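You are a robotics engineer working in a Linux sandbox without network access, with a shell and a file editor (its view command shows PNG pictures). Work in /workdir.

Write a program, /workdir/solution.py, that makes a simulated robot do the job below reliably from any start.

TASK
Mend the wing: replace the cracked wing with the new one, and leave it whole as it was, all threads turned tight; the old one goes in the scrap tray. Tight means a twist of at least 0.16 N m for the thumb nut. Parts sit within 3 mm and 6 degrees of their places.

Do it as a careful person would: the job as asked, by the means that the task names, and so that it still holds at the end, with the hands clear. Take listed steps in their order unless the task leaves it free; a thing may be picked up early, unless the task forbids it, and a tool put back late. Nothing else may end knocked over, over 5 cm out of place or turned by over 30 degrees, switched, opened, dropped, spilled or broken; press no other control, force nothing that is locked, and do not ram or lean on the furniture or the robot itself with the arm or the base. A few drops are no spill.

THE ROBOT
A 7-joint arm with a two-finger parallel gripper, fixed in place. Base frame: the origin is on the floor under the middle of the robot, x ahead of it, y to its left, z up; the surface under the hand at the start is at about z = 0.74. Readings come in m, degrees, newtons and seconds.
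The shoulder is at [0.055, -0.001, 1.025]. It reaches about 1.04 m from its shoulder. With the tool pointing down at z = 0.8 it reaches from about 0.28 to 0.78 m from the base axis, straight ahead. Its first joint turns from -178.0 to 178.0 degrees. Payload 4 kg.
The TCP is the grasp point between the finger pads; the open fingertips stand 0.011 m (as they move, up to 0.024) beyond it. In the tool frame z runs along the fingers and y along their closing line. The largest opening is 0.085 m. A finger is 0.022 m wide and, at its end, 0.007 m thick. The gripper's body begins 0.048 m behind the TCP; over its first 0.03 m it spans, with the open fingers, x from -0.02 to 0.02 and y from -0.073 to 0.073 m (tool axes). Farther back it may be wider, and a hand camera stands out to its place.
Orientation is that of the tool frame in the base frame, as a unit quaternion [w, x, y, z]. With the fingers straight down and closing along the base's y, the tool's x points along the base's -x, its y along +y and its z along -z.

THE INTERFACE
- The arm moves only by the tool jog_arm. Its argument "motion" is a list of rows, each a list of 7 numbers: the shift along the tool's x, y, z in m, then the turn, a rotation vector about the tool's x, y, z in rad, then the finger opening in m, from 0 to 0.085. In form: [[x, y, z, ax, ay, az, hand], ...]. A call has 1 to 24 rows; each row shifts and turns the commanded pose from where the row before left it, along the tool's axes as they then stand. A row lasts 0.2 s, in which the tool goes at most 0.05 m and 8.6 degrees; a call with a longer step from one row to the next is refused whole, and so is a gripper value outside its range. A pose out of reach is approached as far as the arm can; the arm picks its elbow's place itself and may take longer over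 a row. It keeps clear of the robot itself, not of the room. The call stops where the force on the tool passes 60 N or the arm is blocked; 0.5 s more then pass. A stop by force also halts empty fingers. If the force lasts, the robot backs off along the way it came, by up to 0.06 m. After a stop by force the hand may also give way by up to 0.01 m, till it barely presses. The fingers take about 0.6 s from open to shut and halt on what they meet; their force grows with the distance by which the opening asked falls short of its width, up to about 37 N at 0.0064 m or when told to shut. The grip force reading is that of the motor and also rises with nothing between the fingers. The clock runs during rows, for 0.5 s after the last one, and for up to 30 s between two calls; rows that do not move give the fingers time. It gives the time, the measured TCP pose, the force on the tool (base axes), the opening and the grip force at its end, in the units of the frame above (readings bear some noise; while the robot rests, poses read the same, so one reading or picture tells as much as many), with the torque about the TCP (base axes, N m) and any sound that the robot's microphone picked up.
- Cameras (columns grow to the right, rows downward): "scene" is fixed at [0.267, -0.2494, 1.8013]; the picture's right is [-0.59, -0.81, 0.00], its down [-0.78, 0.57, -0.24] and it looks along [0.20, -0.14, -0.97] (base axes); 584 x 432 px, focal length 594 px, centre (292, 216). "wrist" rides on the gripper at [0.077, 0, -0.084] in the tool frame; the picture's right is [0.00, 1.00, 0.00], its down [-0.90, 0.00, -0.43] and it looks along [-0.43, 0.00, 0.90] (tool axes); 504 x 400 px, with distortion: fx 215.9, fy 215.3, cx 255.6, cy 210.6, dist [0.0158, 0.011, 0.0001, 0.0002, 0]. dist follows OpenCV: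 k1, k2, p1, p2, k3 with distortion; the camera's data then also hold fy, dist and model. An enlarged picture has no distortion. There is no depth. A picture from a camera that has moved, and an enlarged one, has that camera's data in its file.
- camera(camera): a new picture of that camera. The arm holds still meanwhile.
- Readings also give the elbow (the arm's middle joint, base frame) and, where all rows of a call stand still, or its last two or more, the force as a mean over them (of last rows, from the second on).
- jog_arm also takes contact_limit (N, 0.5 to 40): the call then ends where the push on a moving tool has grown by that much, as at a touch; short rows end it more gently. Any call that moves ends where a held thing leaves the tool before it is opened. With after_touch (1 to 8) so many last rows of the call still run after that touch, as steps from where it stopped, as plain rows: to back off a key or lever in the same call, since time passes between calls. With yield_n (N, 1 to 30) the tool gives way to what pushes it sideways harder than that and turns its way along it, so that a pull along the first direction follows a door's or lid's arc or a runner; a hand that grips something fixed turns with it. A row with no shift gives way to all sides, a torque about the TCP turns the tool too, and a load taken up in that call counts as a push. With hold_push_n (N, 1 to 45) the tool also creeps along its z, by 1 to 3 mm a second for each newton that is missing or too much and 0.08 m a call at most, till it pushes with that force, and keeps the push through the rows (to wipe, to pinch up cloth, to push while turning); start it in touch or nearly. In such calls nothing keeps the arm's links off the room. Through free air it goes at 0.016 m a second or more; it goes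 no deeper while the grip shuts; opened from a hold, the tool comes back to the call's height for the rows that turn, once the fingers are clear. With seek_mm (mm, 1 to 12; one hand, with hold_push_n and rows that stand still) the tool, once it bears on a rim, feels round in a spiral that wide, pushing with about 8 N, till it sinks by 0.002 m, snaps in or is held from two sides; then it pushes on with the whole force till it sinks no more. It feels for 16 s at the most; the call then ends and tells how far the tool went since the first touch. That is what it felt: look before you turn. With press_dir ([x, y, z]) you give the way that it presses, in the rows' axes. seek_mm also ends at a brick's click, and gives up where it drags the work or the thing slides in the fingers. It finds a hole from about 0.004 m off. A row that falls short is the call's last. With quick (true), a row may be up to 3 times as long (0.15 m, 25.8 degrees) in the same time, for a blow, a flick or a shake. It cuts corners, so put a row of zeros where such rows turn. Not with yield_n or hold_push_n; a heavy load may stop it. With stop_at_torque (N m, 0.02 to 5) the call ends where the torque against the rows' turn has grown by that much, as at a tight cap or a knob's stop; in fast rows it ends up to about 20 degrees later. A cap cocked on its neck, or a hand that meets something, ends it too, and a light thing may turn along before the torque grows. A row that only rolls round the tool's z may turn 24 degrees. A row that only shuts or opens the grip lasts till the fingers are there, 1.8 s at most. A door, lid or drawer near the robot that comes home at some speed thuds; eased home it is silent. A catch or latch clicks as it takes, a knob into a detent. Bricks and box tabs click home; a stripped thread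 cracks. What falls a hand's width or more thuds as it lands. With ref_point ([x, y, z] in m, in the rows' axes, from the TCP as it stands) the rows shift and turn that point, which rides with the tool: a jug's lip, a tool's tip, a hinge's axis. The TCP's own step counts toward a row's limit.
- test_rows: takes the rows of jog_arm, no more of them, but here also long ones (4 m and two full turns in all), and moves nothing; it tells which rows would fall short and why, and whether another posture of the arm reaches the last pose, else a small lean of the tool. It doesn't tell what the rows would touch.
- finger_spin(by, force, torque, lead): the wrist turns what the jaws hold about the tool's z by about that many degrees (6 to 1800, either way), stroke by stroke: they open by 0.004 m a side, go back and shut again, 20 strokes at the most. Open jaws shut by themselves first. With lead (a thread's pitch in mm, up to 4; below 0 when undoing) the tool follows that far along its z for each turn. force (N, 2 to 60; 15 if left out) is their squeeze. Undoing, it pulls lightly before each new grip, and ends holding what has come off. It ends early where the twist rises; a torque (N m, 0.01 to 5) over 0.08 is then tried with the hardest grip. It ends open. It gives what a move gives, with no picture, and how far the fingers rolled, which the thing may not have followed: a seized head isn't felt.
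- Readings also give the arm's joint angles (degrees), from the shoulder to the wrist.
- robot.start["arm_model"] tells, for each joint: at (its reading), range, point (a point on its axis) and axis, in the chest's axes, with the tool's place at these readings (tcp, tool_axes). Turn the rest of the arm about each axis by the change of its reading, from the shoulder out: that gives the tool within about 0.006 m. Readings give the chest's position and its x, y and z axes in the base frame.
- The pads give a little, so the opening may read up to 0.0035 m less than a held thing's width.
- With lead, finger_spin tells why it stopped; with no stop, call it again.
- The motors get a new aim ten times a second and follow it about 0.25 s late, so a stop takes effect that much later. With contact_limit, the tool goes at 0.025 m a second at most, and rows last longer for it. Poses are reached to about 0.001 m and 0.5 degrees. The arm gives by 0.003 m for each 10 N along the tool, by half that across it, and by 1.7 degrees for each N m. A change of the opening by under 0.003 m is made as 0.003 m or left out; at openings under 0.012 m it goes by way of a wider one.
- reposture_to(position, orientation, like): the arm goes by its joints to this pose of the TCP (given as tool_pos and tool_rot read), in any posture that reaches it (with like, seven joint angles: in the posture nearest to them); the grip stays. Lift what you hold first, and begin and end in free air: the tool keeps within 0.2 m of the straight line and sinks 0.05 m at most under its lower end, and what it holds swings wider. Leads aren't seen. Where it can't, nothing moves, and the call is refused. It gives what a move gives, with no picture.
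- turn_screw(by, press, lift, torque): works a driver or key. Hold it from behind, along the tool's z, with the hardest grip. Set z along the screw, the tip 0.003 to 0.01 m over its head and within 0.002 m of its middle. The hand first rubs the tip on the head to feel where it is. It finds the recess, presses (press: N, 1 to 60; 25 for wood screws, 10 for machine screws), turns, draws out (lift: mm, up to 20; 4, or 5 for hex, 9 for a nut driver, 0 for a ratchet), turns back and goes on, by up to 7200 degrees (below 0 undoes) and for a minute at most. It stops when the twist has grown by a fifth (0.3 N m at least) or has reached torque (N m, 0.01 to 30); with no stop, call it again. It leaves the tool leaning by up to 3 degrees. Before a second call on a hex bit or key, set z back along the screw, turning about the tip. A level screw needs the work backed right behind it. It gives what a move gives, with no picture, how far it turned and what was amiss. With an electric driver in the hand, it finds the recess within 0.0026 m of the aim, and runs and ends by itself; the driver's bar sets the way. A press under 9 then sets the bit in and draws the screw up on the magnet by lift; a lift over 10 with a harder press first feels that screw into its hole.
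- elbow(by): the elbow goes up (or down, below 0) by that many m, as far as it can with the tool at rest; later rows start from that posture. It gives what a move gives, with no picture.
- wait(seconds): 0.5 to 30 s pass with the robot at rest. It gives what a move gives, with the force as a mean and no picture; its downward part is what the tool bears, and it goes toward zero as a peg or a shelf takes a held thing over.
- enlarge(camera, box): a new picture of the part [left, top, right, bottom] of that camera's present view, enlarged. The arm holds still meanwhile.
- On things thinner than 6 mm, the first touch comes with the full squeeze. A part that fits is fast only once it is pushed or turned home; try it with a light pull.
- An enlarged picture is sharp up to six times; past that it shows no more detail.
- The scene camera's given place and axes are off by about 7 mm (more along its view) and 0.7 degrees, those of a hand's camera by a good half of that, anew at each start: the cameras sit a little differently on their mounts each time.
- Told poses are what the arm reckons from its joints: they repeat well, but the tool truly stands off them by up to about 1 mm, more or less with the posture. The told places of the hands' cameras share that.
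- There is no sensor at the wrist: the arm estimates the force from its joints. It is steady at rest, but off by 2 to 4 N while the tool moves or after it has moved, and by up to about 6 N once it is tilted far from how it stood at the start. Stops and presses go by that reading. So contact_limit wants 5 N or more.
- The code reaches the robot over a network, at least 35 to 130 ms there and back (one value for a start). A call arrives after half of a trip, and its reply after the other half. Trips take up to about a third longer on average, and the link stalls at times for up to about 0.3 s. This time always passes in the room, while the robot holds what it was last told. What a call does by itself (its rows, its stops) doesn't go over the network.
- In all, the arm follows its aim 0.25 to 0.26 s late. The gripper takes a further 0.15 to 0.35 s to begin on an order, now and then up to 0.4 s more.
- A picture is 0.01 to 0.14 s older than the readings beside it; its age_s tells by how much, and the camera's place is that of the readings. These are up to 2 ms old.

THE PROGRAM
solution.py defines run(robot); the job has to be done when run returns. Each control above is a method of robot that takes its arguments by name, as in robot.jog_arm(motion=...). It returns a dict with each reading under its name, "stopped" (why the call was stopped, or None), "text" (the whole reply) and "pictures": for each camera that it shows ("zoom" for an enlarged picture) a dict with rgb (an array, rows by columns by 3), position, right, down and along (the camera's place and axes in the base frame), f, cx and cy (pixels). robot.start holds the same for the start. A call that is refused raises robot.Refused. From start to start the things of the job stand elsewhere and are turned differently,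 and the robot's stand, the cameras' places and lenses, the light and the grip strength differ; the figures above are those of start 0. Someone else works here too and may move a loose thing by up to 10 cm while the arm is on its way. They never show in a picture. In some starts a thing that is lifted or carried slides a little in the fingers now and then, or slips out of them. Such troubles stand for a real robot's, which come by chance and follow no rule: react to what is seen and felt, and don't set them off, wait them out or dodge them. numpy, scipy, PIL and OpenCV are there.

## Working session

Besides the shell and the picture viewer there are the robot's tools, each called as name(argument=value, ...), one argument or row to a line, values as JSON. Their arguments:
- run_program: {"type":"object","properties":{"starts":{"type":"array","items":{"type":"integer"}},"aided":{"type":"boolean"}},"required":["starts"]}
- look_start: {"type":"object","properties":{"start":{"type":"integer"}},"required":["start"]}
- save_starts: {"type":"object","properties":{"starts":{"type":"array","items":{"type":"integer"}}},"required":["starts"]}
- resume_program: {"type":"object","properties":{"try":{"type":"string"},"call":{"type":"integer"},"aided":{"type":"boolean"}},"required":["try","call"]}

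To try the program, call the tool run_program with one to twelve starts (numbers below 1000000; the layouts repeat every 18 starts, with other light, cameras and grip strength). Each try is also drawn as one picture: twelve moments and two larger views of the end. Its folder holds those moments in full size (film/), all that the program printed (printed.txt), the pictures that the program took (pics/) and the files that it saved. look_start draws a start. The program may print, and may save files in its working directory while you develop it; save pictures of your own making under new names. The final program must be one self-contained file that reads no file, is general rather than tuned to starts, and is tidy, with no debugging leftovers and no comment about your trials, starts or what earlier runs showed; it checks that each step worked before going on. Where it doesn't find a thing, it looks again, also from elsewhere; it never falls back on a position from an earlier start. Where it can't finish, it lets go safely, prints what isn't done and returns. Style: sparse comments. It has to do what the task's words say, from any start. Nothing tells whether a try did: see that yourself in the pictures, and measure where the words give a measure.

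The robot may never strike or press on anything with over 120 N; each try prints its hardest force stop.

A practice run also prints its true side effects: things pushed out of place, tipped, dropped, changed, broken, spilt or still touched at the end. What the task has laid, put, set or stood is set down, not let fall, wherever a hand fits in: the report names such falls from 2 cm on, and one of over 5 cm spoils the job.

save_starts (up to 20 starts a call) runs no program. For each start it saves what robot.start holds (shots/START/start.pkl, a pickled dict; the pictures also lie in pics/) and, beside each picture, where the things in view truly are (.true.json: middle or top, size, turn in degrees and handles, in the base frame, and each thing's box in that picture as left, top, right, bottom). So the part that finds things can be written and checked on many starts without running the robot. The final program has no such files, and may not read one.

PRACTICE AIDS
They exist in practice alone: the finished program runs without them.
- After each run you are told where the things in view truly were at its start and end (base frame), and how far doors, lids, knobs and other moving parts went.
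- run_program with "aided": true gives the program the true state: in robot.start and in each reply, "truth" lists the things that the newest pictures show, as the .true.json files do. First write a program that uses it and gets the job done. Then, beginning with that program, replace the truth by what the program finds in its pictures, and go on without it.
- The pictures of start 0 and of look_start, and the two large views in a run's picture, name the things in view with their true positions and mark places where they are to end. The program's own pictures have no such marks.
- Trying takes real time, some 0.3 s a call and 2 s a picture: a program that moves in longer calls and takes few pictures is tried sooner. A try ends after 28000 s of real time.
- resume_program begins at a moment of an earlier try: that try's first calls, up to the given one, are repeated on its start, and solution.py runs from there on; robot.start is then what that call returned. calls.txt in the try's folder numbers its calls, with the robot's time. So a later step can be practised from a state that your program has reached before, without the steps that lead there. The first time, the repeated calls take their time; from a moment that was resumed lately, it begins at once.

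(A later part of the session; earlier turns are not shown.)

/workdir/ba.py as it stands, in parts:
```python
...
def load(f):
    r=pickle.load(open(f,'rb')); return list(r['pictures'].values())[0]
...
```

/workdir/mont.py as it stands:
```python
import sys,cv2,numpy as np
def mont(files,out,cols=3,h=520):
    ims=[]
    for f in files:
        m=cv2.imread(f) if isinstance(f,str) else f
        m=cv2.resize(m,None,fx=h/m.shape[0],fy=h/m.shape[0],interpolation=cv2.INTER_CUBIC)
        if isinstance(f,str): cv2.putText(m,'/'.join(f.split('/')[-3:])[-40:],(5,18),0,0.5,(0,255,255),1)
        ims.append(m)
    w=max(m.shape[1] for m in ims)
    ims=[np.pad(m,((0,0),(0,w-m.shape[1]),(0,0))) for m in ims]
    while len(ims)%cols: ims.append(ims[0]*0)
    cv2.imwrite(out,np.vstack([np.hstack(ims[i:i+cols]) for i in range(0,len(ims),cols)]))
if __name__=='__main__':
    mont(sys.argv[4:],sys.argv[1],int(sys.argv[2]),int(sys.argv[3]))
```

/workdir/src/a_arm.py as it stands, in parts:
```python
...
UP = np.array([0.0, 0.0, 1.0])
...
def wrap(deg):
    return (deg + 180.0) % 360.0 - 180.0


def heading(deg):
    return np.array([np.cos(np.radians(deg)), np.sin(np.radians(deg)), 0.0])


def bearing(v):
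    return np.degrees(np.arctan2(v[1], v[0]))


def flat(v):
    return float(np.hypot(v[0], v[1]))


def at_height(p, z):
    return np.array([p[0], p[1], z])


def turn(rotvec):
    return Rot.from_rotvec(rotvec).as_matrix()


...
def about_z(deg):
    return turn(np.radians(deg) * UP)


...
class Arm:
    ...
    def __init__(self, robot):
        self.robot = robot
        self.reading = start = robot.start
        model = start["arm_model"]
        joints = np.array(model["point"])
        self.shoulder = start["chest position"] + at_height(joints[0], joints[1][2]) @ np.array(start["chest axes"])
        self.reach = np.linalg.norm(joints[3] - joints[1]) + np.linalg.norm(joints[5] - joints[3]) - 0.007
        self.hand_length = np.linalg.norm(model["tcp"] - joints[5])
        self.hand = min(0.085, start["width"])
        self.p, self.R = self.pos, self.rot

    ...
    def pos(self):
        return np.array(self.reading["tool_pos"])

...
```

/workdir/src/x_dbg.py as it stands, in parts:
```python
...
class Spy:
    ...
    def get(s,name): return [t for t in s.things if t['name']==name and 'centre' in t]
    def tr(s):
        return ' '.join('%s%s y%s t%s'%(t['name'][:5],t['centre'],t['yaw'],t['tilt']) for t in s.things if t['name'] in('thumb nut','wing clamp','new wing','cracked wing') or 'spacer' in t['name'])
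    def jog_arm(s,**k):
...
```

View /workdir/v/a.png

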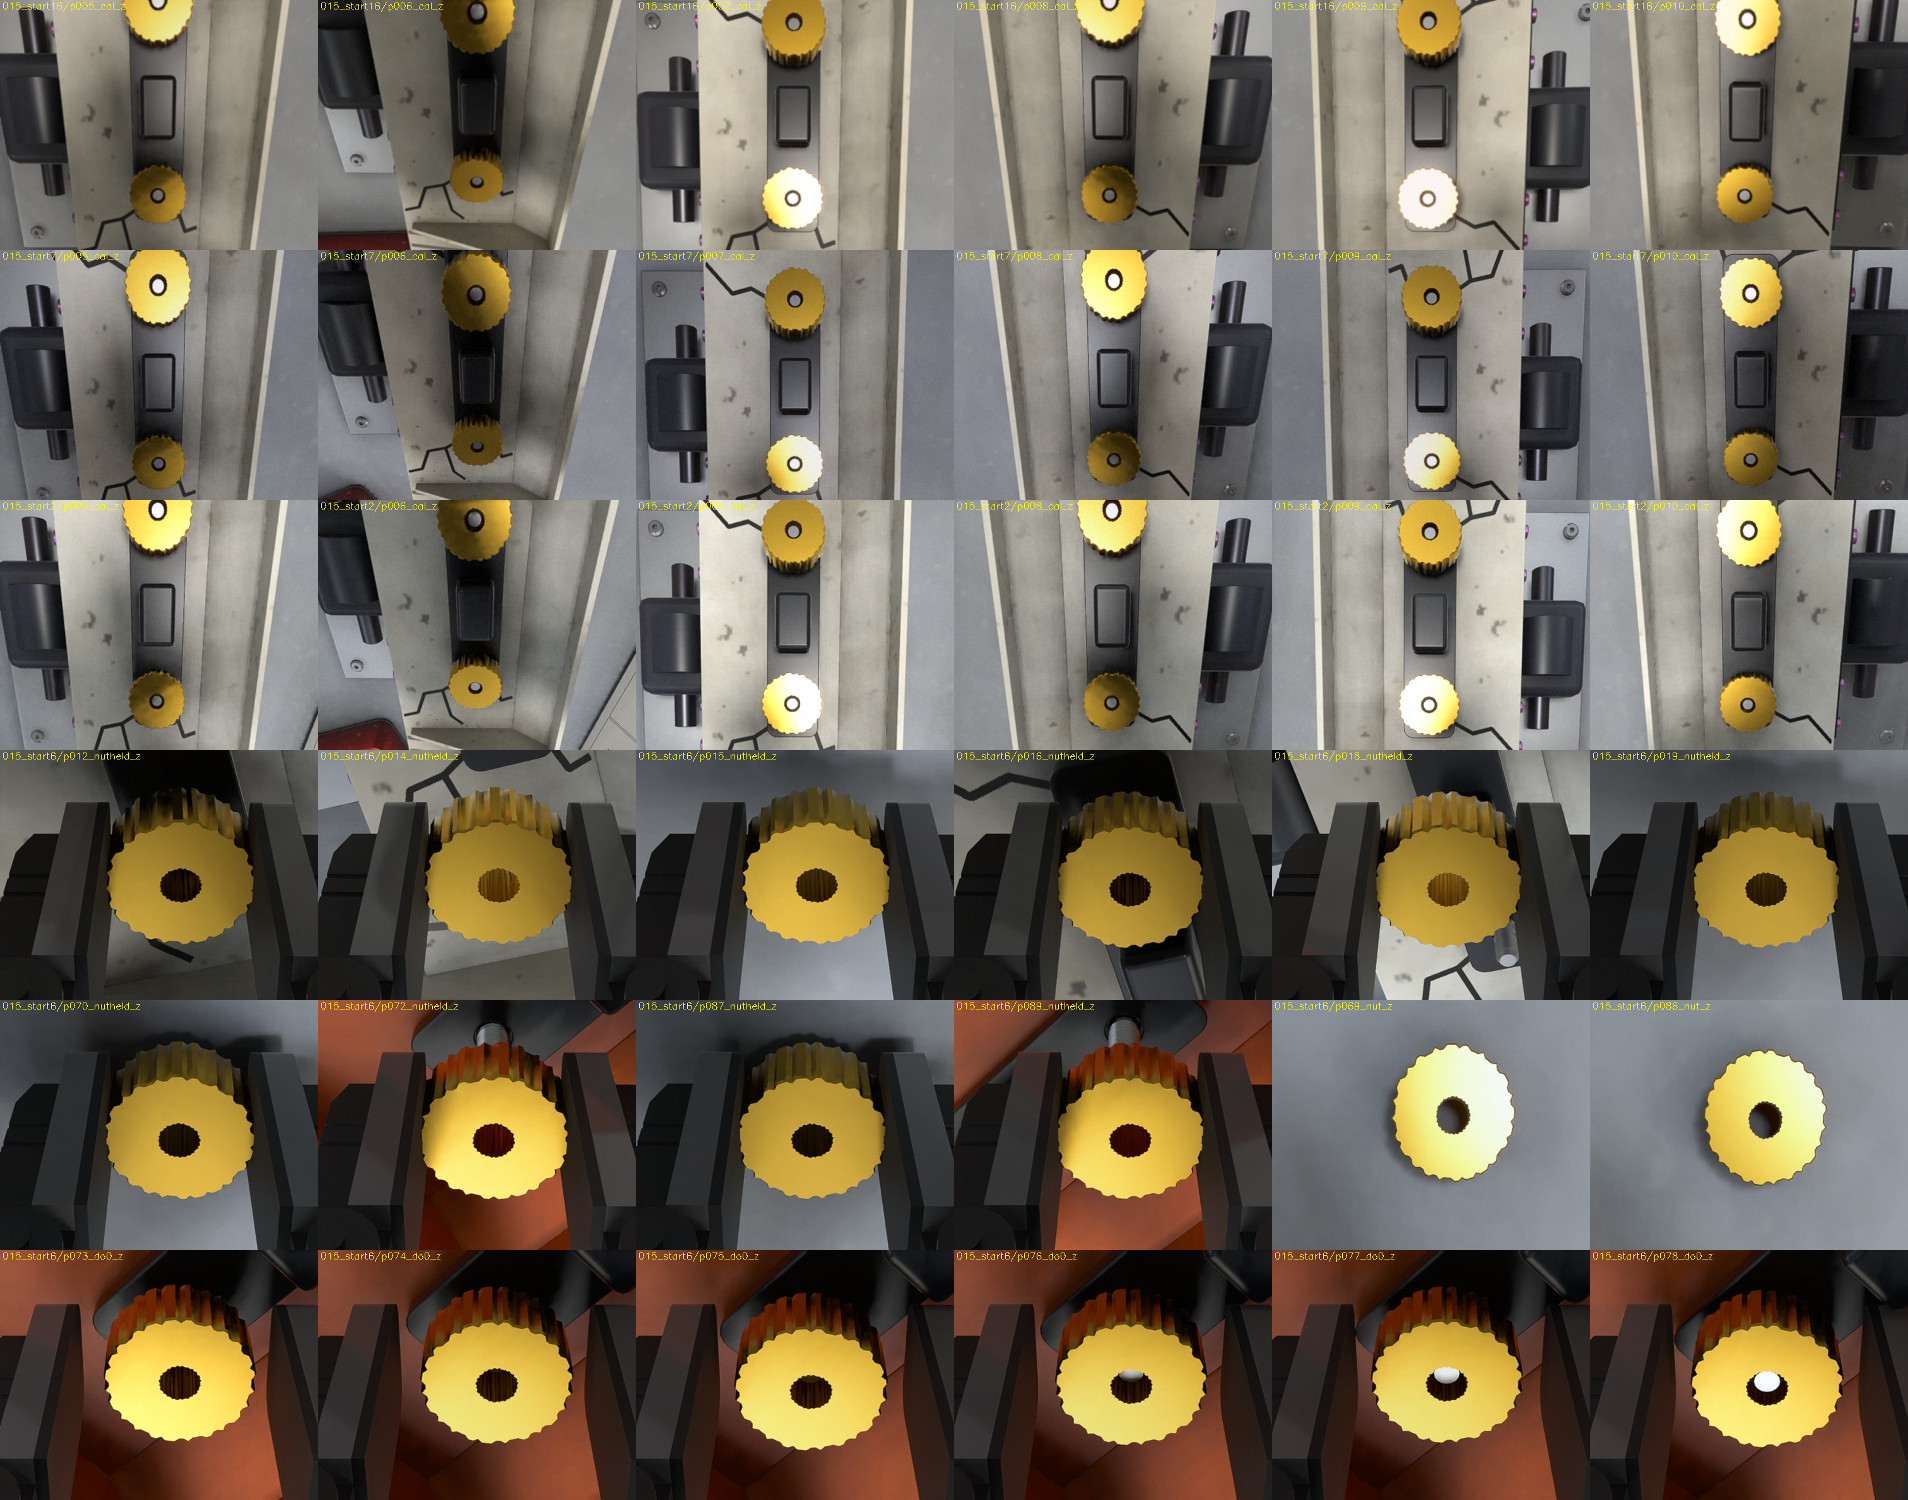

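```bash
cd /workdir && cat > src/b_see.py <<'E'


class Pose:
    def __init__(self, p, R):
        self.p, self.R = np.asarray(p, float), R

    def at(self, *local):
        return self.p + self.R @ local

    def local(self, points):
        return (points - self.p) @ self.R

    def then(self, inner):
        return Pose(self.at(*inner.p), self.R @ inner.R)

    def inverse(self):
        return Pose(-self.p @ self.R, self.R.T)

    def raised(self, dz):
        return Pose(self.p + dz * UP, self.R)

    def turned(self, deg):
        return Pose(self.p, self.R @ about_z(deg))

    @property
    def yaw(self):
        return bearing(self.R[:, 0])

    @property
    def tilt(self):
        return np.degrees(np.arccos(np.clip(self.R[2, 2], -1, 1)))


class View:
    """A picture and its camera; fix is the correction of the camera's place and axes."""

    def __init__(self, picture, place=None, fix=(0.0,) * 6):
        self.rgb = picture["rgb"]
        self.focal = np.array([picture["f"], picture.get("fy", picture["f"])])
        self.middle = np.array([picture["cx"], picture["cy"]]) - 0.5
        self.dist = picture.get("dist", (0.0, 0.0))
        self.told_axes = Rot.from_matrix(np.column_stack([picture[k] for k in ("right", "down", "along")])).as_matrix()
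        self.told_place = np.array(picture["position"] if place is None else place)
        self.fix = fix
        self.fields = {}

    @property
    def pose(self):
        return Pose(self.told_place, self.told_axes).then(Pose(self.fix[:3], turn(self.fix[3:])))

    def bulge(self, xy):
        r2 = np.minimum((xy ** 2).sum(-1, keepdims=True), 4.0)
        return 1 + self.dist[0] * r2 + self.dist[1] * r2 ** 2

    def project(self, points):
        q = self.pose.local(points)
        xy = q[..., :2] / np.maximum(q[..., 2:], 0.005)
        return xy * self.bulge(xy) * self.focal + self.middle

    def on_plane(self, pixels, z):
        xy = (np.asarray(pixels) - self.middle) / self.focal
        xy = xy / self.bulge(xy / self.bulge(xy / self.bulge(xy)))
        camera = self.pose
        ray = np.concatenate([xy, np.ones_like(xy[..., :1])], -1) @ camera.R.T
        return camera.p + ray * (z - camera.p[2]) / np.minimum(ray[..., 2:], -0.02)

    def scale(self, point):
        """Pixels per metre at that point."""
        return self.focal[0] / max(self.pose.local(point)[2], 0.02)

    def sample(self, image, pixels):
        pixels = np.clip(pixels, -9, 9999).astype(np.float32)
        return cv2.remap(image, pixels[..., 0], pixels[..., 1], cv2.INTER_LINEAR)

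    def edges(self, blur):
        """Edge directions as doubled-angle vectors, near unit length on any clear edge."""
        if not self.fields:
            image = cv2.GaussianBlur(np.sqrt(self.rgb.astype(np.float32) + 4), (0, 0), 1.0)
            gy, gx = np.gradient(image, axis=(0, 1))
            xx, yy, xy = (gx * gx).sum(2), (gy * gy).sum(2), (gx * gy).sum(2)
            size = np.sqrt(xx + yy) + 1e-6
            self.fields[0] = np.dstack([yy - xx, -2 * xy]) / (size * (size + 0.25))[..., None]
        blur = max(0.5, round(2 * blur) / 2)
        if blur not in self.fields:
            self.fields[blur] = cv2.GaussianBlur(self.fields[0], (0, 0), blur)
        return self.fields[blur]


class Outline:
    """Points along a part's edges, from lines given in mm."""

    def __init__(self, *groups):
        points, tangents = [], []
        for spacing, lines in groups:
            for line in lines:
                for a, b in zip(np.array(line[:-1], float), np.array(line[1:], float)):
                    length = np.linalg.norm(b - a)
                    count = max(1, round(length / spacing))
                    points += [a + (b - a) * (i + 0.5) / count for i in range(count)]
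                    tangents += [(b - a) / length] * count
        self.points, self.tangents = np.array(points) / 1000, np.array(tangents) / 1000

    def scores(self, views, ps, Rs, blur):
        """How well the outline lies on the pictures' edges at each pose; blur in metres."""
        points = self.points @ np.swapaxes(Rs, -1, -2) + ps[:, None]
        ahead = points + self.tangents @ np.swapaxes(Rs, -1, -2)
        total = 0.0
        for view in views:
            pixels = view.project(points)
            du, dv = np.moveaxis(view.project(ahead) - pixels, -1, 0)
            edge = view.sample(view.edges(blur * view.scale(ps.mean(0))), pixels)
            total = total + ((edge[..., 0] * (du * du - dv * dv) + edge[..., 1] * 2 * du * dv)
                             / (du * du + dv * dv + 1e-9)).mean(1)
        return total / len(views)

    def refine(self, views, pose, free="xyc", coarse=0.002, fine=0.0001):
        """Climbs to the best pose. free: shifts along (x, y, z) and turns about (a, b, c) the part's axes."""
        grid = np.zeros((3 ** len(free), 6))
        grid[:, ["xyzabc".index(k) for k in free]] = np.indices((3,) * len(free)).reshape(len(free), -1).T - 1
        grid[:, 3:] /= np.sqrt(np.maximum((self.points ** 2).sum(1, keepdims=True) - self.points ** 2, 1e-4).max(0))
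        grid = grid[np.argsort(abs(grid).sum(1))]
        step = coarse
        while step >= fine:
            turns = turn(step * grid[:, 3:])
            for _ in range(12):
                ps, Rs = pose.p + step * grid[:, :3] @ pose.R.T, pose.R @ turns
                best = self.scores(views, ps, Rs, step).argmax()
                pose = Pose(ps[best], Rs[best])
                if best == 0:
                    break
            step /= 2
        return pose, self.scores(views, pose.p[None], pose.R[None], 0)[0]

    def search(self, views, guesses, radius, step, free="xyc", keep=4):
        """The best pose, and its score, within a level radius of any of the guesses."""
        span = np.arange(-int(radius / step), int(radius / step) + 1) * step
        shifts = np.array([(x, y, 0.0) for x in span for y in span])
        peaks = []
        for guess in guesses:
            scores = self.scores(views, guess.p + shifts, guess.R[None], 0.6 * step).reshape(len(span), -1)
            peaks += [(scores.flat[i], Pose(guess.p + shifts[i], guess.R))
                      for i in np.flatnonzero(scores == ndi.maximum_filter(scores, 3))]
        peaks.sort(key=lambda peak: -peak[0])
        return max((self.refine(views, pose, free, step / 2) for _, pose in peaks[:keep]), key=lambda fit: fit[1])


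def ring(x, radius, z, count=16):
    return [(x + radius * np.cos(a), radius * np.sin(a), z) for a in np.linspace(0, 2 * np.pi, count + 1)]


def both_ends(x, profile):
    return [[(side * x, y, z) for y, z in profile] for side in (1, -1)]


def lengthwise(x, profile):
    return [[(-x, y, z), (x, y, z)] for y, z in profile]


def rectangle(x, y, z, corner):
    return both_ends(x, [(corner - y, z), (y - corner, z)]) + lengthwise(x - corner, [(y, z), (-y, z)])


NUT = Outline((9, [ring(0, 3.3, 14, 32), ring(0, 11.8, 14, 61)]))
CLAMP = Outline((3, rectangle(46, 11, 4, 4) + rectangle(11, 7, 16, 2) + [ring(32, 3.5, 4), ring(-32, 3.5, 4)]))
WING = Outline((7, lengthwise(108, [(-40, 2), (20, 2), (38, 14), (38, 29), (40, 29)])),
               (5, both_ends(109.3, [(-42, 12), (8, 38), (44, 38)]) + both_ends(73.5, [(-36, 6), (4, 24), (38, 28)])),
               (5, [ring(32, 3.5, 2, 24), ring(-32, 3.5, 2, 24)]))
TRAY = Outline((8, rectangle(137, 74.5, 36, 10)))
E
cat > tl.py <<'E'
import pickle,glob,time,sys
exec(open('/workdir/src/a_arm.py').read()); exec(open('/workdir/src/b_see.py').read())
from mont import mont
np.set_printoptions(suppress=True,precision=4,linewidth=170)
CAM_R=np.array([[0,-0.903,-0.43],[1,0,0],[0,-0.43,0.903]]); OFF=np.array([0.077,0,-0.0849])@CAM_R
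def lv(f,fix=(0.,)*6):
    P=pickle.load(open(f,'rb')); v=View(P,None,fix)
    if not f.endswith('_s.pkl') and P['position'][2]<1.35: v.told_place=np.array(P['reading']['tool_pos'])+v.told_axes@OFF
    else: v.fix=np.zeros(6)
    v.P=P; v.name=f[5:-4]; return v
def views(pat,fix=(0.,)*6): return [lv(f,fix) for f in sorted(glob.glob('runs/'+pat+'*.pkl'))]
def truth(v,name): return [t for t in v.P['truth'] if t['name']==name]
def draw(v,fits,k=2,text=''):
    im=cv2.resize(v.rgb[:,:,::-1],None,fx=k,fy=k,interpolation=cv2.INTER_CUBIC)
    for o,p in fits:
        for u in v.project(o.points@p.R.T+p.p): cv2.circle(im,tuple(np.int32(np.clip(((u+.5)*k-.5)*16,-1e6,1e6))),20,(0,255,0),-1,cv2.LINE_AA,4)
    cv2.putText(im,getattr(v,'name','')+' '+text,(3,14*k),0,0.45*k,(255,255,0),k)
    return im
def calib(run,verbose=False):
    fix=np.zeros(6); vs=views(run+'/*cal_z',fix)
    N=np.array([t['centre'] for t in truth(vs[2],'thumb nut')])-0.007*UP; N0=N.copy()
    for rad in (0.01,0.002):
        obs=[]
        for v in vs:
            for j in range(2):
                p,s=NUT.search([v],[Pose(N[j],np.eye(3))],rad,0.0008,'xy'); p,s=NUT.refine([v],p,'xy',0.0001,0.00002); obs.append((v,j,v.project(p.at(0,0,0.014)),s))
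        def res(x):
            fix[:]=x[6:]; X=x[:6].reshape(2,3)+0.014*UP
            return np.concatenate([(v.project(X[j])-uv)/v.scale(X[j])*1e4 for v,j,uv,s in obs]+[x[6:9]/0.005,x[9:]/0.01])
        s=least_squares(res,np.r_[N.ravel(),fix],x_scale=0.001,loss='soft_l1'); res(s.x); N=s.x[:6].reshape(2,3)
        if verbose: print(run,(N-N0).ravel()*1000,np.linalg.norm(N[0]-N[1])*1000,fix*1000,'rms mm',s.fun[:-6].std()/10,'\n  sc',np.round([o[3] for o in obs],2),'\n  res',s.fun[:-6].round(1),'\n  sd',np.sqrt(np.diag(np.linalg.inv(s.jac.T@s.jac)))*1000)
    return fix,N
E
python3 -c "
from tl import *
for r in (16,7,2,6):
    t=time.time(); calib('015_start%d'%r,True); print(time.time()-t)
v=views('015_start6/*cal_z')[0]; print({k:x for k,x in v.P.items() if k not in('rgb','truth','reading')})
"
```

```text
015_start16 [ 0.2739 -0.3179  0.2381 -0.0391 -0.1138  0.2776] 63.71760052176198 [ 0.5521  0.775   7.5809 -5.7288  3.3609  3.9779] rms mm 0.07113705526589544 
  sc [0.34 0.62 0.48 0.68 0.56 0.71 0.64 0.35 0.72 0.55 0.72 0.6 ] 
  res [-0.3  0.1  0.1  1.8 -0.3 -0.5 -1.1 -0.1  0.3 -1.   1.5  0.4  0.1 -0.1  0.3  0.1 -0.1 -0.3 -0.7  0.1 -0.2 -1.   0.6  1.3] 
  sd [0.1216 0.1257 0.2103 0.1467 0.1487 0.2081 0.2541 0.3939 0.4715 2.1606 1.5012 3.9386]
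015_start16 [ 0.1042 -0.3675  0.3389  0.2202 -0.0527  0.4772] 63.33533791160925 [ 0.4606  0.4255  8.758  -6.02    5.4859  0.0262] rms mm 0.10354378091741287 
  sc [0.32 0.65 0.46 0.65 0.55 0.69 0.62 0.34 0.69 0.53 0.7  0.58] 
  res [-0.8  0.7  1.   0.5 -0.1 -0.9 -1.5  0.3  0.1 -1.6  1.4  0.3 -1.3  1.1  1.1 -0.9 -0.3 -1.3  0.1  1.4  0.4 -2.2 -0.1  1.4] 
  sd [0.1578 0.1618 0.3249 0.1848 0.1815 0.2423 0.2504 0.6675 0.5896 3.7321 1.8275 4.8255]
0.47902512550354004
015_start7 [-0.3208 -0.2406 -0.057  -0.3201 -0.4775 -0.2384] 64.51628376037736 [ 0.3422 -1.8301 -1.2941  5.4124 -3.1197  8.4322] rms mm 0.08071943528475281 
  sc [0.63 0.64 0.65 0.56 0.66 0.72 0.6  0.61 0.72 0.65 0.69 0.72] 
  res [ 0.5 -1.4  1.1 -0.7 -0.4 -0.  -0.2  0.8 -1.3  1.2  0.1  0.2 -1.1  0.5 -0.1  0.4  0.1 -2.   1.   0.4 -0.1  0.3  0.1 -0.9] 
  sd [0.1364 0.1375 0.2186 0.176  0.1749 0.2471 0.2451 0.4708 0.5832 2.0611 1.5363 4.4841]
015_start7 [-0.348  -0.2976  0.1234 -0.2936 -0.4298 -0.4909] 64.40719093575387 [ 0.3054 -1.7389 -0.9326  6.5939 -3.0829  9.3993] rms mm 0.09725411978544186 
  sc [0.63 0.65 0.63 0.57 0.68 0.73 0.6  0.61 0.73 0.66 0.68 0.71] 
  res [ 0.5 -0.9  0.9 -1.4 -0.3 -0.1 -0.2  1.  -1.6  0.8  0.2  0.4 -0.6  0.6 -0.2  0.5 -0.1 -3.3  1.3  0.3 -0.1  0.2  0.1 -0.7] 
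  sd [0.1303 0.1309 0.2057 0.1702 0.1688 0.2635 0.2445 0.4726 0.5664 2.0873 1.4671 4.2793]
0.47205305099487305
015_start2 [-0.0003  1.04   -0.1003 -0.3076 -0.1323  0.191 ] 64.68935336972578 [  1.8523   2.1062   6.1223  15.7655   0.5849 -16.2628] rms mm 0.07042587801222129 
  sc [0.46 0.63 0.49 0.7  0.61 0.68 0.64 0.45 0.7  0.63 0.69 0.63] 
  res [ 0.9 -1.3 -0.6 -0.2 -1.   0.1  0.3  0.8  0.4  1.  -0.2 -0.3 -0.6  0.  -0.4  0.3  0.8 -0.6  0.8  0.8  0.3  0.3 -0.8 -1.5] 
  sd [0.1453 0.1428 0.2071 0.1735 0.1705 0.2468 0.3154 0.3883 0.5237 1.808  1.6436 5.1638]
015_start2 [ 0.0778  0.7921  0.1855 -0.4598  0.1149  0.3712] 64.49890262764741 [  1.6422   1.8616   6.4973  15.0048  -0.3487 -10.0495] rms mm 0.08114892150581396 
  sc [0.47 0.67 0.54 0.69 0.64 0.72 0.65 0.47 0.73 0.62 0.71 0.64] 
  res [ 1.4 -1.9 -0.6  1.2 -0.3  0.   0.2  0.7 -0.6  0.4  0.3 -0.9 -0.4 -1.2 -0.6  0.4  0.2 -0.1  1.4  1.2  0.2  0.2 -0.3 -0.9] 
  sd [0.145  0.1456 0.175  0.1712 0.1704 0.2726 0.2622 0.3867 0.5935 1.7311 1.5484 4.7125]
0.4757411479949951
015_start6 [-0.6456  0.3039  0.4374 -0.2071 -0.2411  0.3086] 64.4222420051672 [-2.0311  0.2147  2.2822  4.7703 -6.5881 -1.3957] rms mm 0.07433635277493246 
  sc [0.57 0.66 0.58 0.7  0.68 0.73 0.62 0.56 0.72 0.69 0.7  0.65] 
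  res [-0.8 -1.2 -1.4  1.4  0.7 -0.   0.1 -0.3  0.6  0.2  0.3  0.2  1.  -0.1  1.1  0.8 -0.9 -0.3 -1.1 -0.5  0.5 -0.4 -0.6  0.5] 
  sd [0.1462 0.1455 0.1694 0.1712 0.1695 0.2046 0.3189 0.3756 0.524  1.6942 1.9137 5.174 ]
015_start6 [-0.7697  0.2987  0.557  -0.0833 -0.1674  0.4581] 64.19113482239237 [-2.0344 -0.0621  2.5763  3.635  -5.5196 -4.144 ] rms mm 0.08964846758644004 
  sc [0.56 0.66 0.59 0.68 0.66 0.7  0.6  0.55 0.69 0.67 0.69 0.64] 
  res [-0.5 -0.8 -1.1  2.1  1.3 -0.1  0.3 -0.4 -0.3 -0.2  0.4  0.6  0.2 -0.4  2.3  1.2 -1.  -0.2 -0.6 -0.6  0.7 -0.6 -0.5  0.9] 
  sd [0.1449 0.1454 0.169  0.1691 0.1675 0.2262 0.33   0.3751 0.5632 1.8164 1.8401 5.0739]
0.45536017417907715
{'position': array([ 0.5487, -0.4054,  0.9747]), 'right': array([ 0.7079, -0.7063, -0.0034]), 'down': array([-0.6368, -0.6402,  0.4297]), 'along': array([-0.3057, -0.302 , -0.903 ]), 'f': 522.1, 'cx': 251.1, 'cy': 442.7, 'age_s': 0.079}
```

```bash
cd /workdir && python3 -c "
from tl import *
for r in (16,7,2,6):
    fix,N=calib('015_start%d'%r)
    w,z=views('015_start%d/p00[34]'%r,fix)
    o=[]
    for j in range(2):
        a,s=NUT.search([w],[Pose(N[j],np.eye(3))],.002,.001,'xy'); b,s2=NUT.search([z],[Pose(N[j],np.eye(3))],.002,.001,'xy')
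        o+=[w.project(a.at(0,0,.014))-w.project(b.at(0,0,.014)),round(s,2),round(s2,2)]
    print(o,z.focal)
fix,N=calib('015_start6'); ims=[]
for pat,name,o,dz,free in (('p045','new wing',WING,.019,'xyc'),('p054','new wing',WING,.019,'xyzabc'),('p060','wing clamp',CLAMP,.008,'xyc'),('p064','wing clamp',CLAMP,.008,'xyzc'),('p029','scrap tray',TRAY,.018,'xyc'),('p072','thumb nut',NUT,.007,'xyz')):
    v=views('015_start6/'+pat,fix)[0]; t=min(truth(v,name),key=lambda t:np.linalg.norm(v.pose.p-t['centre'])); g=Pose(t['centre']-dz*UP,about_z(t['yaw']))
    t0=time.time(); p,s=o.refine([v],g,free); print(pat,p.p-g.p,p.yaw-g.yaw,p.tilt,s,time.time()-t0)
    ims.append(draw(v,[(o,p)]))
mont(ims,'v/a.png',3,520)
"
```

```text
[array([ 0.1192, -0.1486]), np.float64(0.73), np.float64(0.75), array([-0.0002, -0.2101]), np.float64(0.72), np.float64(0.75)] [339.5 339.5]
[array([ 0.2232, -0.0022]), np.float64(0.77), np.float64(0.79), array([-0.0963, -0.0966]), np.float64(0.73), np.float64(0.75)] [338.1 338.1]
[array([-0.1146, -0.1436]), np.float64(0.75), np.float64(0.76), array([ 0.0018, -0.2051]), np.float64(0.71), np.float64(0.78)] [339.5 339.5]
[array([-0.229 , -0.0002]), np.float64(0.75), np.float64(0.76), array([ 0.0023, -0.2011]), np.float64(0.7), np.float64(0.76)] [338.1 338.1]
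p045 [-0.0005 -0.0012  0.    ] -0.24508826560388997 8.537736462515939e-07 0.49834657708522634 0.029983043670654297
p054 [-0.001   0.0006  0.0005] 1.1134014921003086 1.4085876647546172 0.3174491281078223 0.8051202297210693
p060 [0.     0.0004 0.    ] 0.15455398805042364 8.537736462515939e-07 0.7070529954007359 0.029273271560668945
p064 [0.0006 0.0003 0.0004] 1.390985892453756 8.537736462515939e-07 0.4883707212411965 0.04244565963745117
p029 [-0.0002  0.0008  0.    ] 0.2869545540428362 1.4787793334710982e-06 0.6681578555244756 0.01968860626220703
p072 [ 0.0004 -0.0016 -0.0019] 0.0 0.0 0.5731239120774951 0.05277872085571289
```

View /workdir/v/a.png

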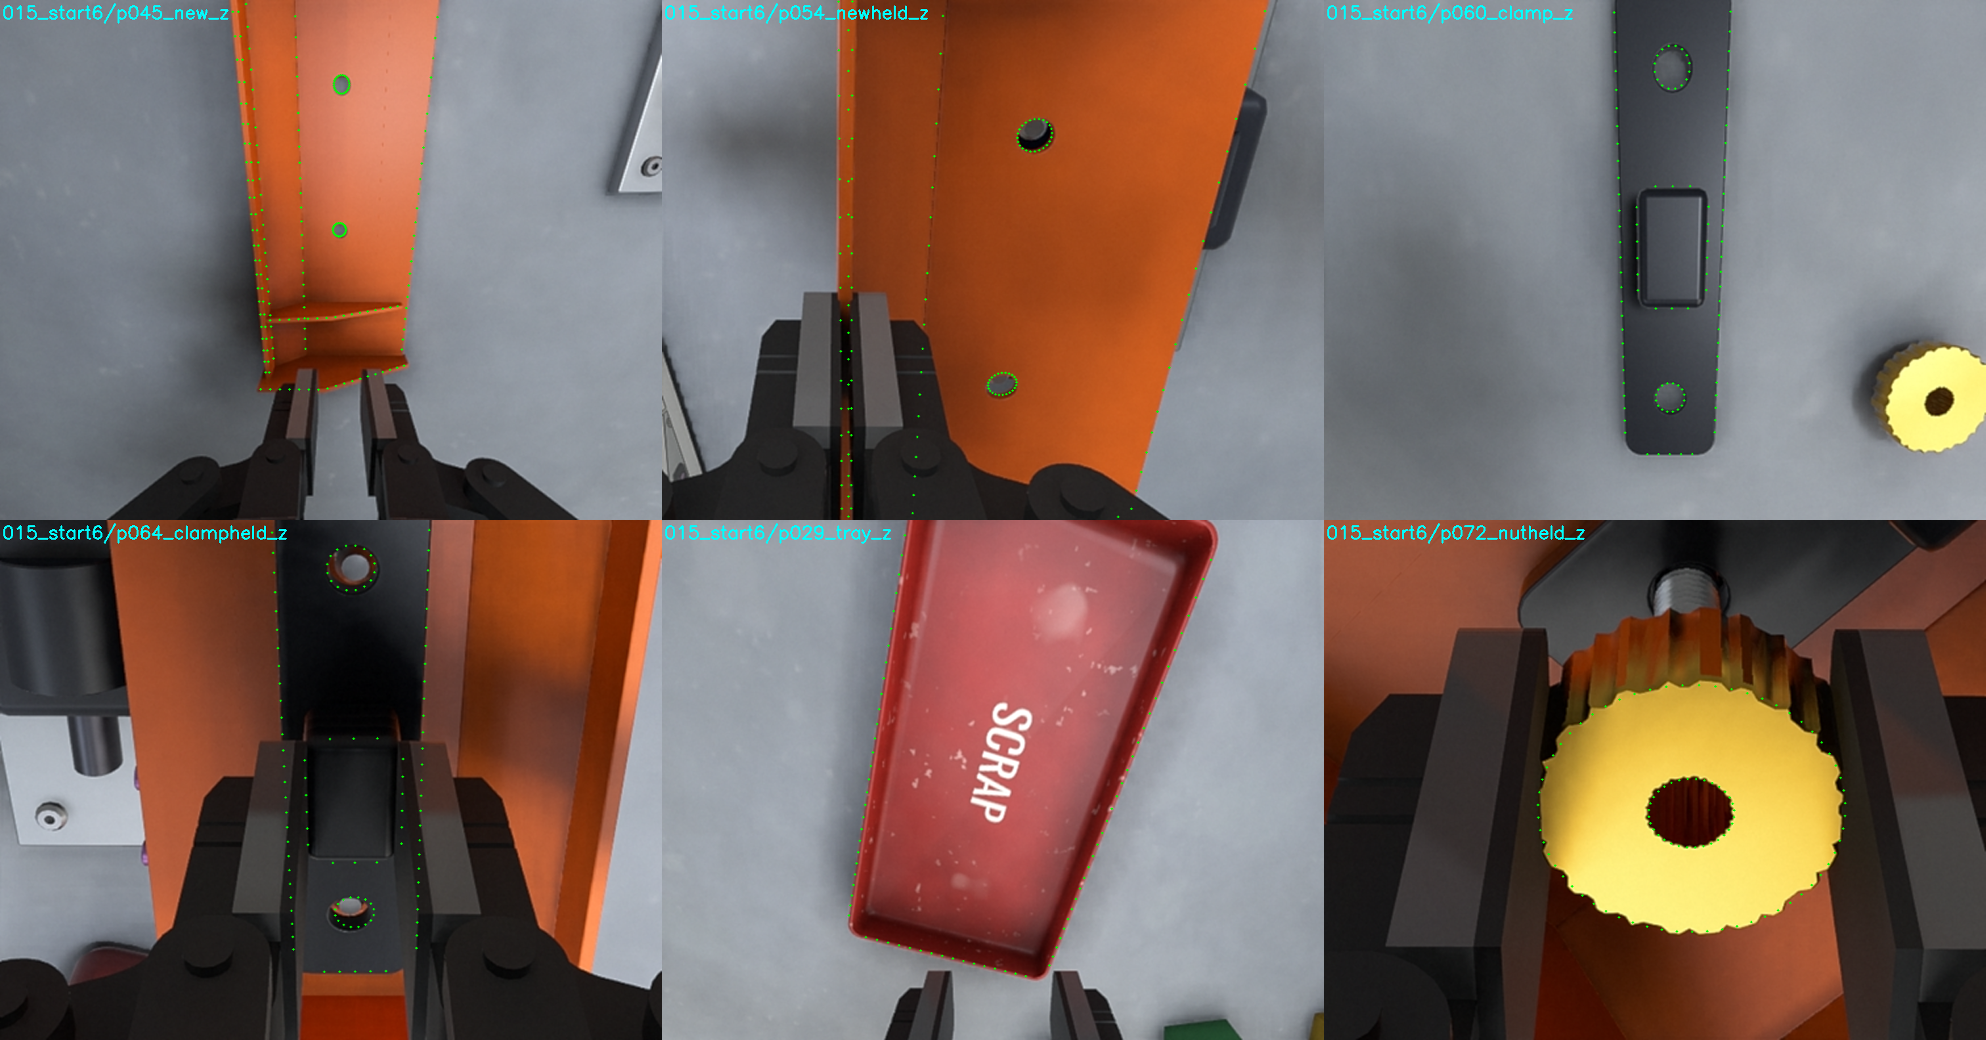

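```bash
cd /workdir && python3 -c "
from tl import *
fix,N=calib('015_start6'); ims=[]
for pat in ('p069','p086','p070','p087'):
    v=views('015_start6/'+pat,fix)[0]; t=min(truth(v,'thumb nut'),key=lambda t:np.linalg.norm(v.project(np.array(t['centre']))-[252,200])); g=Pose(at_height(t['centre'],0.7403),np.eye(3))
    p,s=NUT.search([v],[g],.003,.001,'xy')
    A,Rr=np.meshgrid(np.radians(np.arange(0,360,.25)),np.arange(0,14,.05)/1000)
    X=p.at(0,0,.014)+np.dstack([Rr*np.cos(A),Rr*np.sin(A),0*A])
    im=v.sample(v.rgb,v.project(X)); ims.append(im[:,:,::-1])
    g=ndi.gaussian_filter(np.sqrt(im[...,0]+4.),(2,1),order=(1,0))
    ri=(g[50:90].argmax(0)+50)*.05; ro=(g[200:260].argmin(0)+200)*.05
    f=abs(np.fft.rfft(ro-ro.mean())); k=f[5:].argmax()+5
    print(pat,np.percentile(ri,[10,50,90]),np.percentile(ro,[5,25,50,75,95]),k, np.median(ro[:1440//k*k].reshape(k,-1),0)[::4])
cv2.imwrite('v/a.png',np.vstack(ims[::2]))
# wing dims
from scipy.optimize import minimize
def wing(d): return Outline((7, lengthwise(108, [(d[0], 2), (d[1], 2), (d[2], d[3]), (d[2], d[5]), (d[4], d[5])])),
               (5, both_ends(d[6], [(-42, 12), (8, 38), (44, 38)]) + both_ends(d[7], [(-36, 6), (4, 24), (38, 28)])),
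               (5, both_ends(d[9], [(-42, 12), (8, 38), (44, 38)]) + both_ends(d[10], [(-36, 6), (4, 24), (38, 28)])),
               (5, [ring(32, d[8], 2, 24), ring(-32, d[8], 2, 24)]))
data=[]
for r in (6,2):
    fix,N=calib('015_start%d'%r)
    for v in views('015_start%d/*_new_'%r,fix)+views('015_start%d/*_pregrip_'%r,fix)+views('015_start%d/*_noclamp_'%r,fix)+views('015_start%d/*_newon_'%r,fix)*(r==6):
        t=min(truth(v,'new wing')+truth(v,'cracked wing'),key=lambda t:np.linalg.norm(v.pose.p-t['centre']))
        if r==2 and t['name'][0]=='c': continue
        g=Pose(t['centre']-.0187*UP-.001*heading(t['yaw']+90),about_z(t['yaw'])); data.append([v,WING.refine([v],g)[0]])
d=np.array([-40,20,38,14,40,29,108,72.5,3.5,110.5,74.5])
for it in range(3):
    for i in range(len(d)):
        c=d[i]+np.arange(-1,1.01,.1)*(2 if i in(3,5) else .7); sc=[]
        for x in c:
            e=d.copy(); e[i]=x; o=wing(e); sc.append(np.mean([o.scores([v],p.p[None],p.R[None],0)[0] for v,p in data]))
        d[i]=c[np.argmax(sc)]
    o=wing(d)
    for e in data: e[1]=o.refine([e[0]],e[1],'xyc',.0005)[0]
    print(d,max(sc))
"
```

```text
p069 [3.05 3.2  3.35] [11.05 11.25 11.45 11.65 11.85] 24 [11.45  11.6   11.7   11.7   11.65  11.65  11.65  11.55  11.4   11.25  11.2   11.225 11.225 11.25  11.3  ]
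p086 [3.1  3.2  3.35] [11.1  11.25 11.45 11.7  11.8 ] 24 [11.3   11.2   11.2   11.25  11.25  11.25  11.375 11.5   11.65  11.7   11.675 11.675 11.675 11.6   11.45 ]
p070 [3.1  3.25 3.4 ] [11.2  11.35 11.65 11.85 12.15] 24 [11.675 11.8   11.85  11.85  11.8   11.8   11.7   11.55  11.45  11.375 11.35  11.3   11.35  11.475 11.55 ]
p087 [3.15 3.2  3.3 ] [11.2  11.25 11.45 11.75 11.8 ] 24 [11.4   11.25  11.225 11.2   11.225 11.25  11.4   11.5   11.675 11.75  11.75  11.75  11.725 11.7   11.55 ]
[-40.21  19.72  38.07  14.4   40.42  28.8  108.7   73.2    3.85 109.8   73.8 ] 0.42164568694880905
[-40.14  19.72  38.14  14.6   40.56  28.6  109.12  73.41   3.92 109.1   73.38] 0.42739419590560396
[-40.14  19.72  38.14  14.8   40.63  28.6  109.05  73.34   3.92 109.1   73.31] 0.4292667724309941
```

View /workdir/v/a.png

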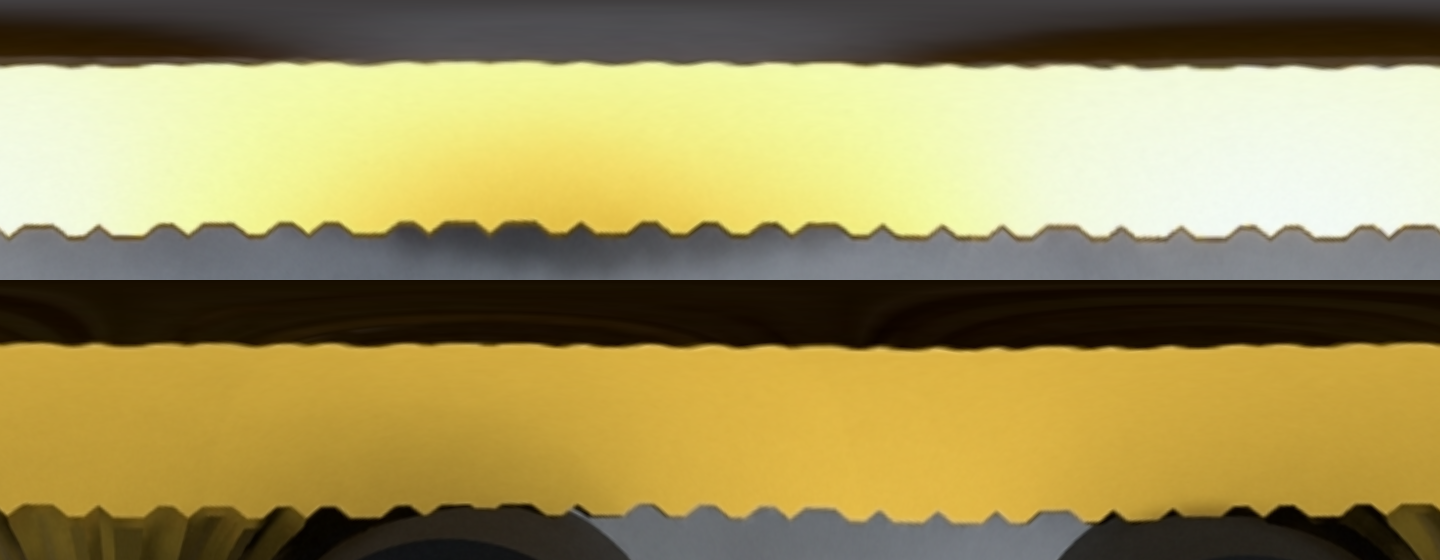

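```bash
cd /workdir && python3 - <<'E'
s=open('src/b_see.py').read()
s=s.replace('''    def __init__(self, *groups):
        points, tangents = [], []''','''    def __init__(self, *groups, rough=0.0):
        self.rough = rough
        points, tangents = [], []''')
s=s.replace("view.edges(blur * view.scale(ps.mean(0)))","view.edges(max(blur, self.rough) * view.scale(ps.mean(0)))")
s=s.replace("coarse=0.002, fine=0.0001","coarse=0.002, fine=0.00005")
s=s[:s.index("NUT = Outline")]+'''def bores(radius, top):
    return [ring(32, radius, top, 24), ring(-32, radius, top, 24)]


def bores_from_one_end(radius, top):
    return bores(radius, top) + [line[8:17] for line in bores(radius, 0)]


WING_FOLDS = [(-40, 2), (19.7, 2), (38.1, 14.8), (38.1, 28.7), (40.6, 28.7)]
WING_PLATES = both_ends(109.1, [(-42, 12), (8, 38), (44, 38)]) + both_ends(73.4, [(-36, 6), (4, 24), (38, 28)])
WING = Outline((7, lengthwise(108, WING_FOLDS)), (5, WING_PLATES + bores(3.9, 2)))
WING_AT_HAND = Outline((8, [[(-20, y, z), (85, y, z)] for y, z in WING_FOLDS[:2]]),
                       (8, [[(12, y, z), (85, y, z)] for y, z in WING_FOLDS[3:]]), (5, bores_from_one_end(3.9, 2)))
MOUNTED_WING = Outline((7, lengthwise(108, WING_FOLDS)), (5, WING_PLATES + bores(11.5, 20)))
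CLAMP = Outline((3, rectangle(46, 11, 4, 4) + rectangle(11, 7, 15, 2) + bores(3.6, 4)))
CLAMP_AT_HAND = Outline((2, [[(18, y, 4), (42, y, 4)] for y in (11, -11)] + both_ends(46, [(-7, 4), (7, 4)])),
                        (3, bores_from_one_end(3.6, 4)))
NUT = Outline((9, [ring(0, 3.2, 14, 32), ring(0, 11.5, 14, 97)]), rough=0.0003)
TRAY = Outline((8, rectangle(137, 74.5, 36, 10)), rough=0.001)


def colour(rgb, name):
    hue, saturation, value = cv2.split(cv2.cvtColor(cv2.blur(rgb, (2, 2)).astype(np.float32) / 255, cv2.COLOR_RGB2HSV))
    if name == "grey":
        return (saturation < 0.3) & (value > 0.25)
    if name == "black":
        return (value < 0.55 * np.percentile(value, 75)) & (saturation * value < 0.1)
    low, high = {"red": (-20, 8), "orange": (8, 31), "yellow": (33, 68)}[name]
    return (wrap(hue) > low) & (wrap(hue) < high) & (saturation > 0.35) & (value > 0.2)
'''
open('src/b_see.py','w').write(s)
E
python3 -c "
from tl import *
fix,N=calib('015_start6'); ims=[]
for pat,name,o,dz,free in (('*nutheld_z','thumb nut',NUT,.007,'xyz'),('*_do?_z','thumb nut',NUT,.007,'xyz'),('*clamp[hd]*_z','wing clamp',CLAMP_AT_HAND,.008,'xyzbc'),('*new[hd]*_z','new wing',WING_AT_HAND,.019,'xyzabc'),('p03[357]','cracked wing',WING_AT_HAND,.019,'xyzabc')):
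  for v in views('015_start6/'+pat,fix):
    T=Pose(v.P['reading']['tool_pos'],v.told_axes@CAM_R.T)
    t=min(truth(v,name),key=lambda t:np.linalg.norm(T.p-t['centre'])); g=Pose(t['centre']-dz*UP,about_z(T.yaw if dz<.01 else t['yaw']))
    if dz>.01: g.p=g.at(0,-.001,0)
    t0=time.time(); p,s=o.refine([v],g,free,.001); print(v.name[11:],((p.p-g.p)@about_z(T.yaw)*1000).round(1),'inhand',(T.local(p.p)*1000).round(1),'dyaw %.1f tilt %.1f s %.2f t %.2f'%(p.yaw-g.yaw,p.tilt,s,time.time()-t0))
"; python3 - <<'E'
import pickle,json,numpy as np
for s in range(18):
    r=pickle.load(open(f'/workdir/shots/{s}/start.pkl','rb')); P=r['pictures']['scene']
    t={x['name']:x for x in json.load(open(f'/workdir/shots/{s}/pics/000_scene.true.json'))['things'] if 'centre' in x}
    X=P['position']+P['along']*(0.74-P['position'][2])/P['along'][2]; print((X-t['cracked wing']['centre'])[:2].round(2),end=' ')
E
```

```text
p012_nutheld_z [ 0.1 -0.1  0.4] inhand [ 0.1  0.2 27.5] dyaw 0.0 tilt 0.0 s 0.40 t 0.04
p014_nutheld_z [-0.2  0.6  0.2] inhand [ 0.2  0.1 27.4] dyaw 0.0 tilt 0.0 s 0.36 t 0.04
p015_nutheld_z [-0.2 -0.2  0.2] inhand [ 0.1  0.1 27.6] dyaw 0.0 tilt 0.0 s 0.42 t 0.04
p016_nutheld_z [-0.4  0.1  0.2] inhand [-0.8  0.1 27.7] dyaw 0.0 tilt 0.0 s 0.41 t 0.04
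p018_nutheld_z [-0.8 -0.1 -0. ] inhand [-0.8  0.1 27.8] dyaw 0.0 tilt 0.0 s 0.38 t 0.04
p019_nutheld_z [-0.7  0.3 -0.5] inhand [-0.8  0.1 27.8] dyaw 0.0 tilt 0.0 s 0.43 t 0.04
p070_nutheld_z [0.1 0.5 1.1] inhand [ 0.  -0.1 26.5] dyaw 0.0 tilt 0.0 s 0.40 t 0.05
p072_nutheld_z [-0.1 -0.3 -0.1] inhand [-0.4  0.1 26.9] dyaw 0.0 tilt 0.0 s 0.45 t 0.05
p087_nutheld_z [-0.6  0.4 -0.1] inhand [-0.6  0.1 27.2] dyaw 0.0 tilt 0.0 s 0.45 t 0.05
p089_nutheld_z [-0.3 -0.1 -0.1] inhand [-1.1  0.1 27.8] dyaw 0.0 tilt 0.0 s 0.44 t 0.04
p073_do0_z [ 0.2 -0.4  0.5] inhand [ 1.   0.6 27.1] dyaw 0.0 tilt 0.0 s 0.42 t 0.05
p074_do0_z [ 0.4 -0.1  0.5] inhand [ 1.   0.4 26.6] dyaw 0.0 tilt 0.0 s 0.39 t 0.04
p075_do0_z [ 0.3 -0.1  0.8] inhand [ 0.4 -0.1 25.7] dyaw 0.0 tilt 0.0 s 0.39 t 0.05
p076_do0_z [ 0.6 -0.4  0.8] inhand [ 0.6  0.2 26.7] dyaw 0.0 tilt 0.0 s 0.39 t 0.04
p077_do0_z [ 0.5 -0.2  0.5] inhand [ 0.6 -0.5 27.3] dyaw 0.0 tilt 0.0 s 0.42 t 0.03
p078_do0_z [ 0.6 -0.   0.7] inhand [ 0.8 -0.1 26. ] dyaw 0.0 tilt 0.0 s 0.41 t 0.04
p079_do0_z [ 0.6 -0.1  1.4] inhand [ 0.7  0.3 25.8] dyaw 0.0 tilt 0.0 s 0.41 t 0.05
p080_do0_z [ 0.4 -0.1  1.1] inhand [ 0.1  0.6 27. ] dyaw 0.0 tilt 0.0 s 0.43 t 0.04
p081_do0_z [ 0.2 -0.3  1.1] inhand [ 0.4  0.5 26.7] dyaw 0.0 tilt 0.0 s 0.41 t 0.06
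p082_do0_z [ 0.5 -0.3  1.4] inhand [ 0.5  0.7 26.9] dyaw 0.0 tilt 0.0 s 0.44 t 0.05
p083_do0_z [ 0.2 -0.3  1.2] inhand [ 0.1  0.8 26.9] dyaw 0.0 tilt 0.0 s 0.44 t 0.05
p084_do0_z [ 0.4 -0.3  1.4] inhand [ 0.4  0.4 26.5] dyaw 0.0 tilt 0.0 s 0.41 t 0.05
p090_do1_z [0.4 0.5 0.5] inhand [-1.5 -1.2 26. ] dyaw 0.0 tilt 0.0 s 0.42 t 0.04
p091_do1_z [0.9 0.4 1.3] inhand [-3.  -0.6 17.3] dyaw 0.0 tilt 0.0 s 0.33 t 0.06
p092_do1_z [0.5 0.4 0.5] inhand [ 3.2 -6.  30.1] dyaw 0.0 tilt 0.0 s 0.43 t 0.05
p093_do1_z [0.7 0.5 1.1] inhand [ 6.2 -6.9 36.6] dyaw 0.0 tilt 0.0 s 0.21 t 0.05
p023_clampheld_z [-0.3  0.4 -0.4] inhand [ 0.5 -0.1 30.3] dyaw -0.3 tilt 0.5 s 0.38 t 0.06
p025_clampheld_z [-1.  -0.4 -0.6] inhand [ 0.   0.3 31. ] dyaw 0.2 tilt 1.2 s 0.72 t 0.06
p027_clampheld_z [ 0.1  0.6 -0. ] inhand [ 0.3  0.3 30.5] dyaw 0.3 tilt 0.9 s 0.64 t 0.06
p062_clampheld_z [-0.3  0.5  0.4] inhand [ 0.3  0.1 30.3] dyaw 0.6 tilt 0.4 s 0.63 t 0.06
p064_clampheld_z [-0.5  0.1 -1.1] inhand [-0.4  0.  37.7] dyaw 0.2 tilt 1.9 s 0.64 t 0.08
p065_clampdown_z [-2.2 -0.1 -2.9] inhand [-1.9  0.1 39. ] dyaw -0.1 tilt 1.9 s 0.33 t 0.09
p052_newheld_z [ 0.5 -0.7  0.5] inhand [-0.  39.6 41.4] dyaw -0.0 tilt 1.1 s 0.70 t 0.19
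p054_newheld_z [0.5 0.1 1.1] inhand [ 0.9 38.6 47.1] dyaw 0.5 tilt 1.2 s 0.63 t 0.12
p055_newheld_z [0.7 0.4 1.8] inhand [ 1.1 38.4 46.4] dyaw 0.7 tilt 2.0 s 0.62 t 0.30
p056_newdown_z [-0.6 -1.7 -1.7] inhand [-1.2 41.3 47.7] dyaw 0.5 tilt 3.9 s 0.34 t 0.30
p033_pregrip_z [-1.5  1.  -1.8] inhand [ -1.7 -40.   43.7] dyaw 0.6 tilt 2.0 s 0.34 t 0.21
p035_wingheld_z [-1.1  0.5 -0.6] inhand [ -1.3 -39.5  42.6] dyaw 0.3 tilt 1.3 s 0.38 t 0.27
p037_oldheld_z [-1.6  0.2 -1.4] inhand [ -1.2 -39.6  43.1] dyaw 0.3 tilt 1.5 s 0.51 t 0.20
[-0.03 -0.04] [ 0.   -0.02] [-0.14  0.09] [-0.07  0.1 ] [0.02 0.09] [-0.03  0.04] [-0.16 -0.08] [-0.07  0.03] [-0.12  0.07] [-0.08  0.04] [-0.1   0.02] [-0.12 -0.03] [-0.11 -0.02] [-0.09  0.18] [-0.12  0.06] [-0.03  0.01] [-0.12  0.03] [-0.11 -0.  ] 
```

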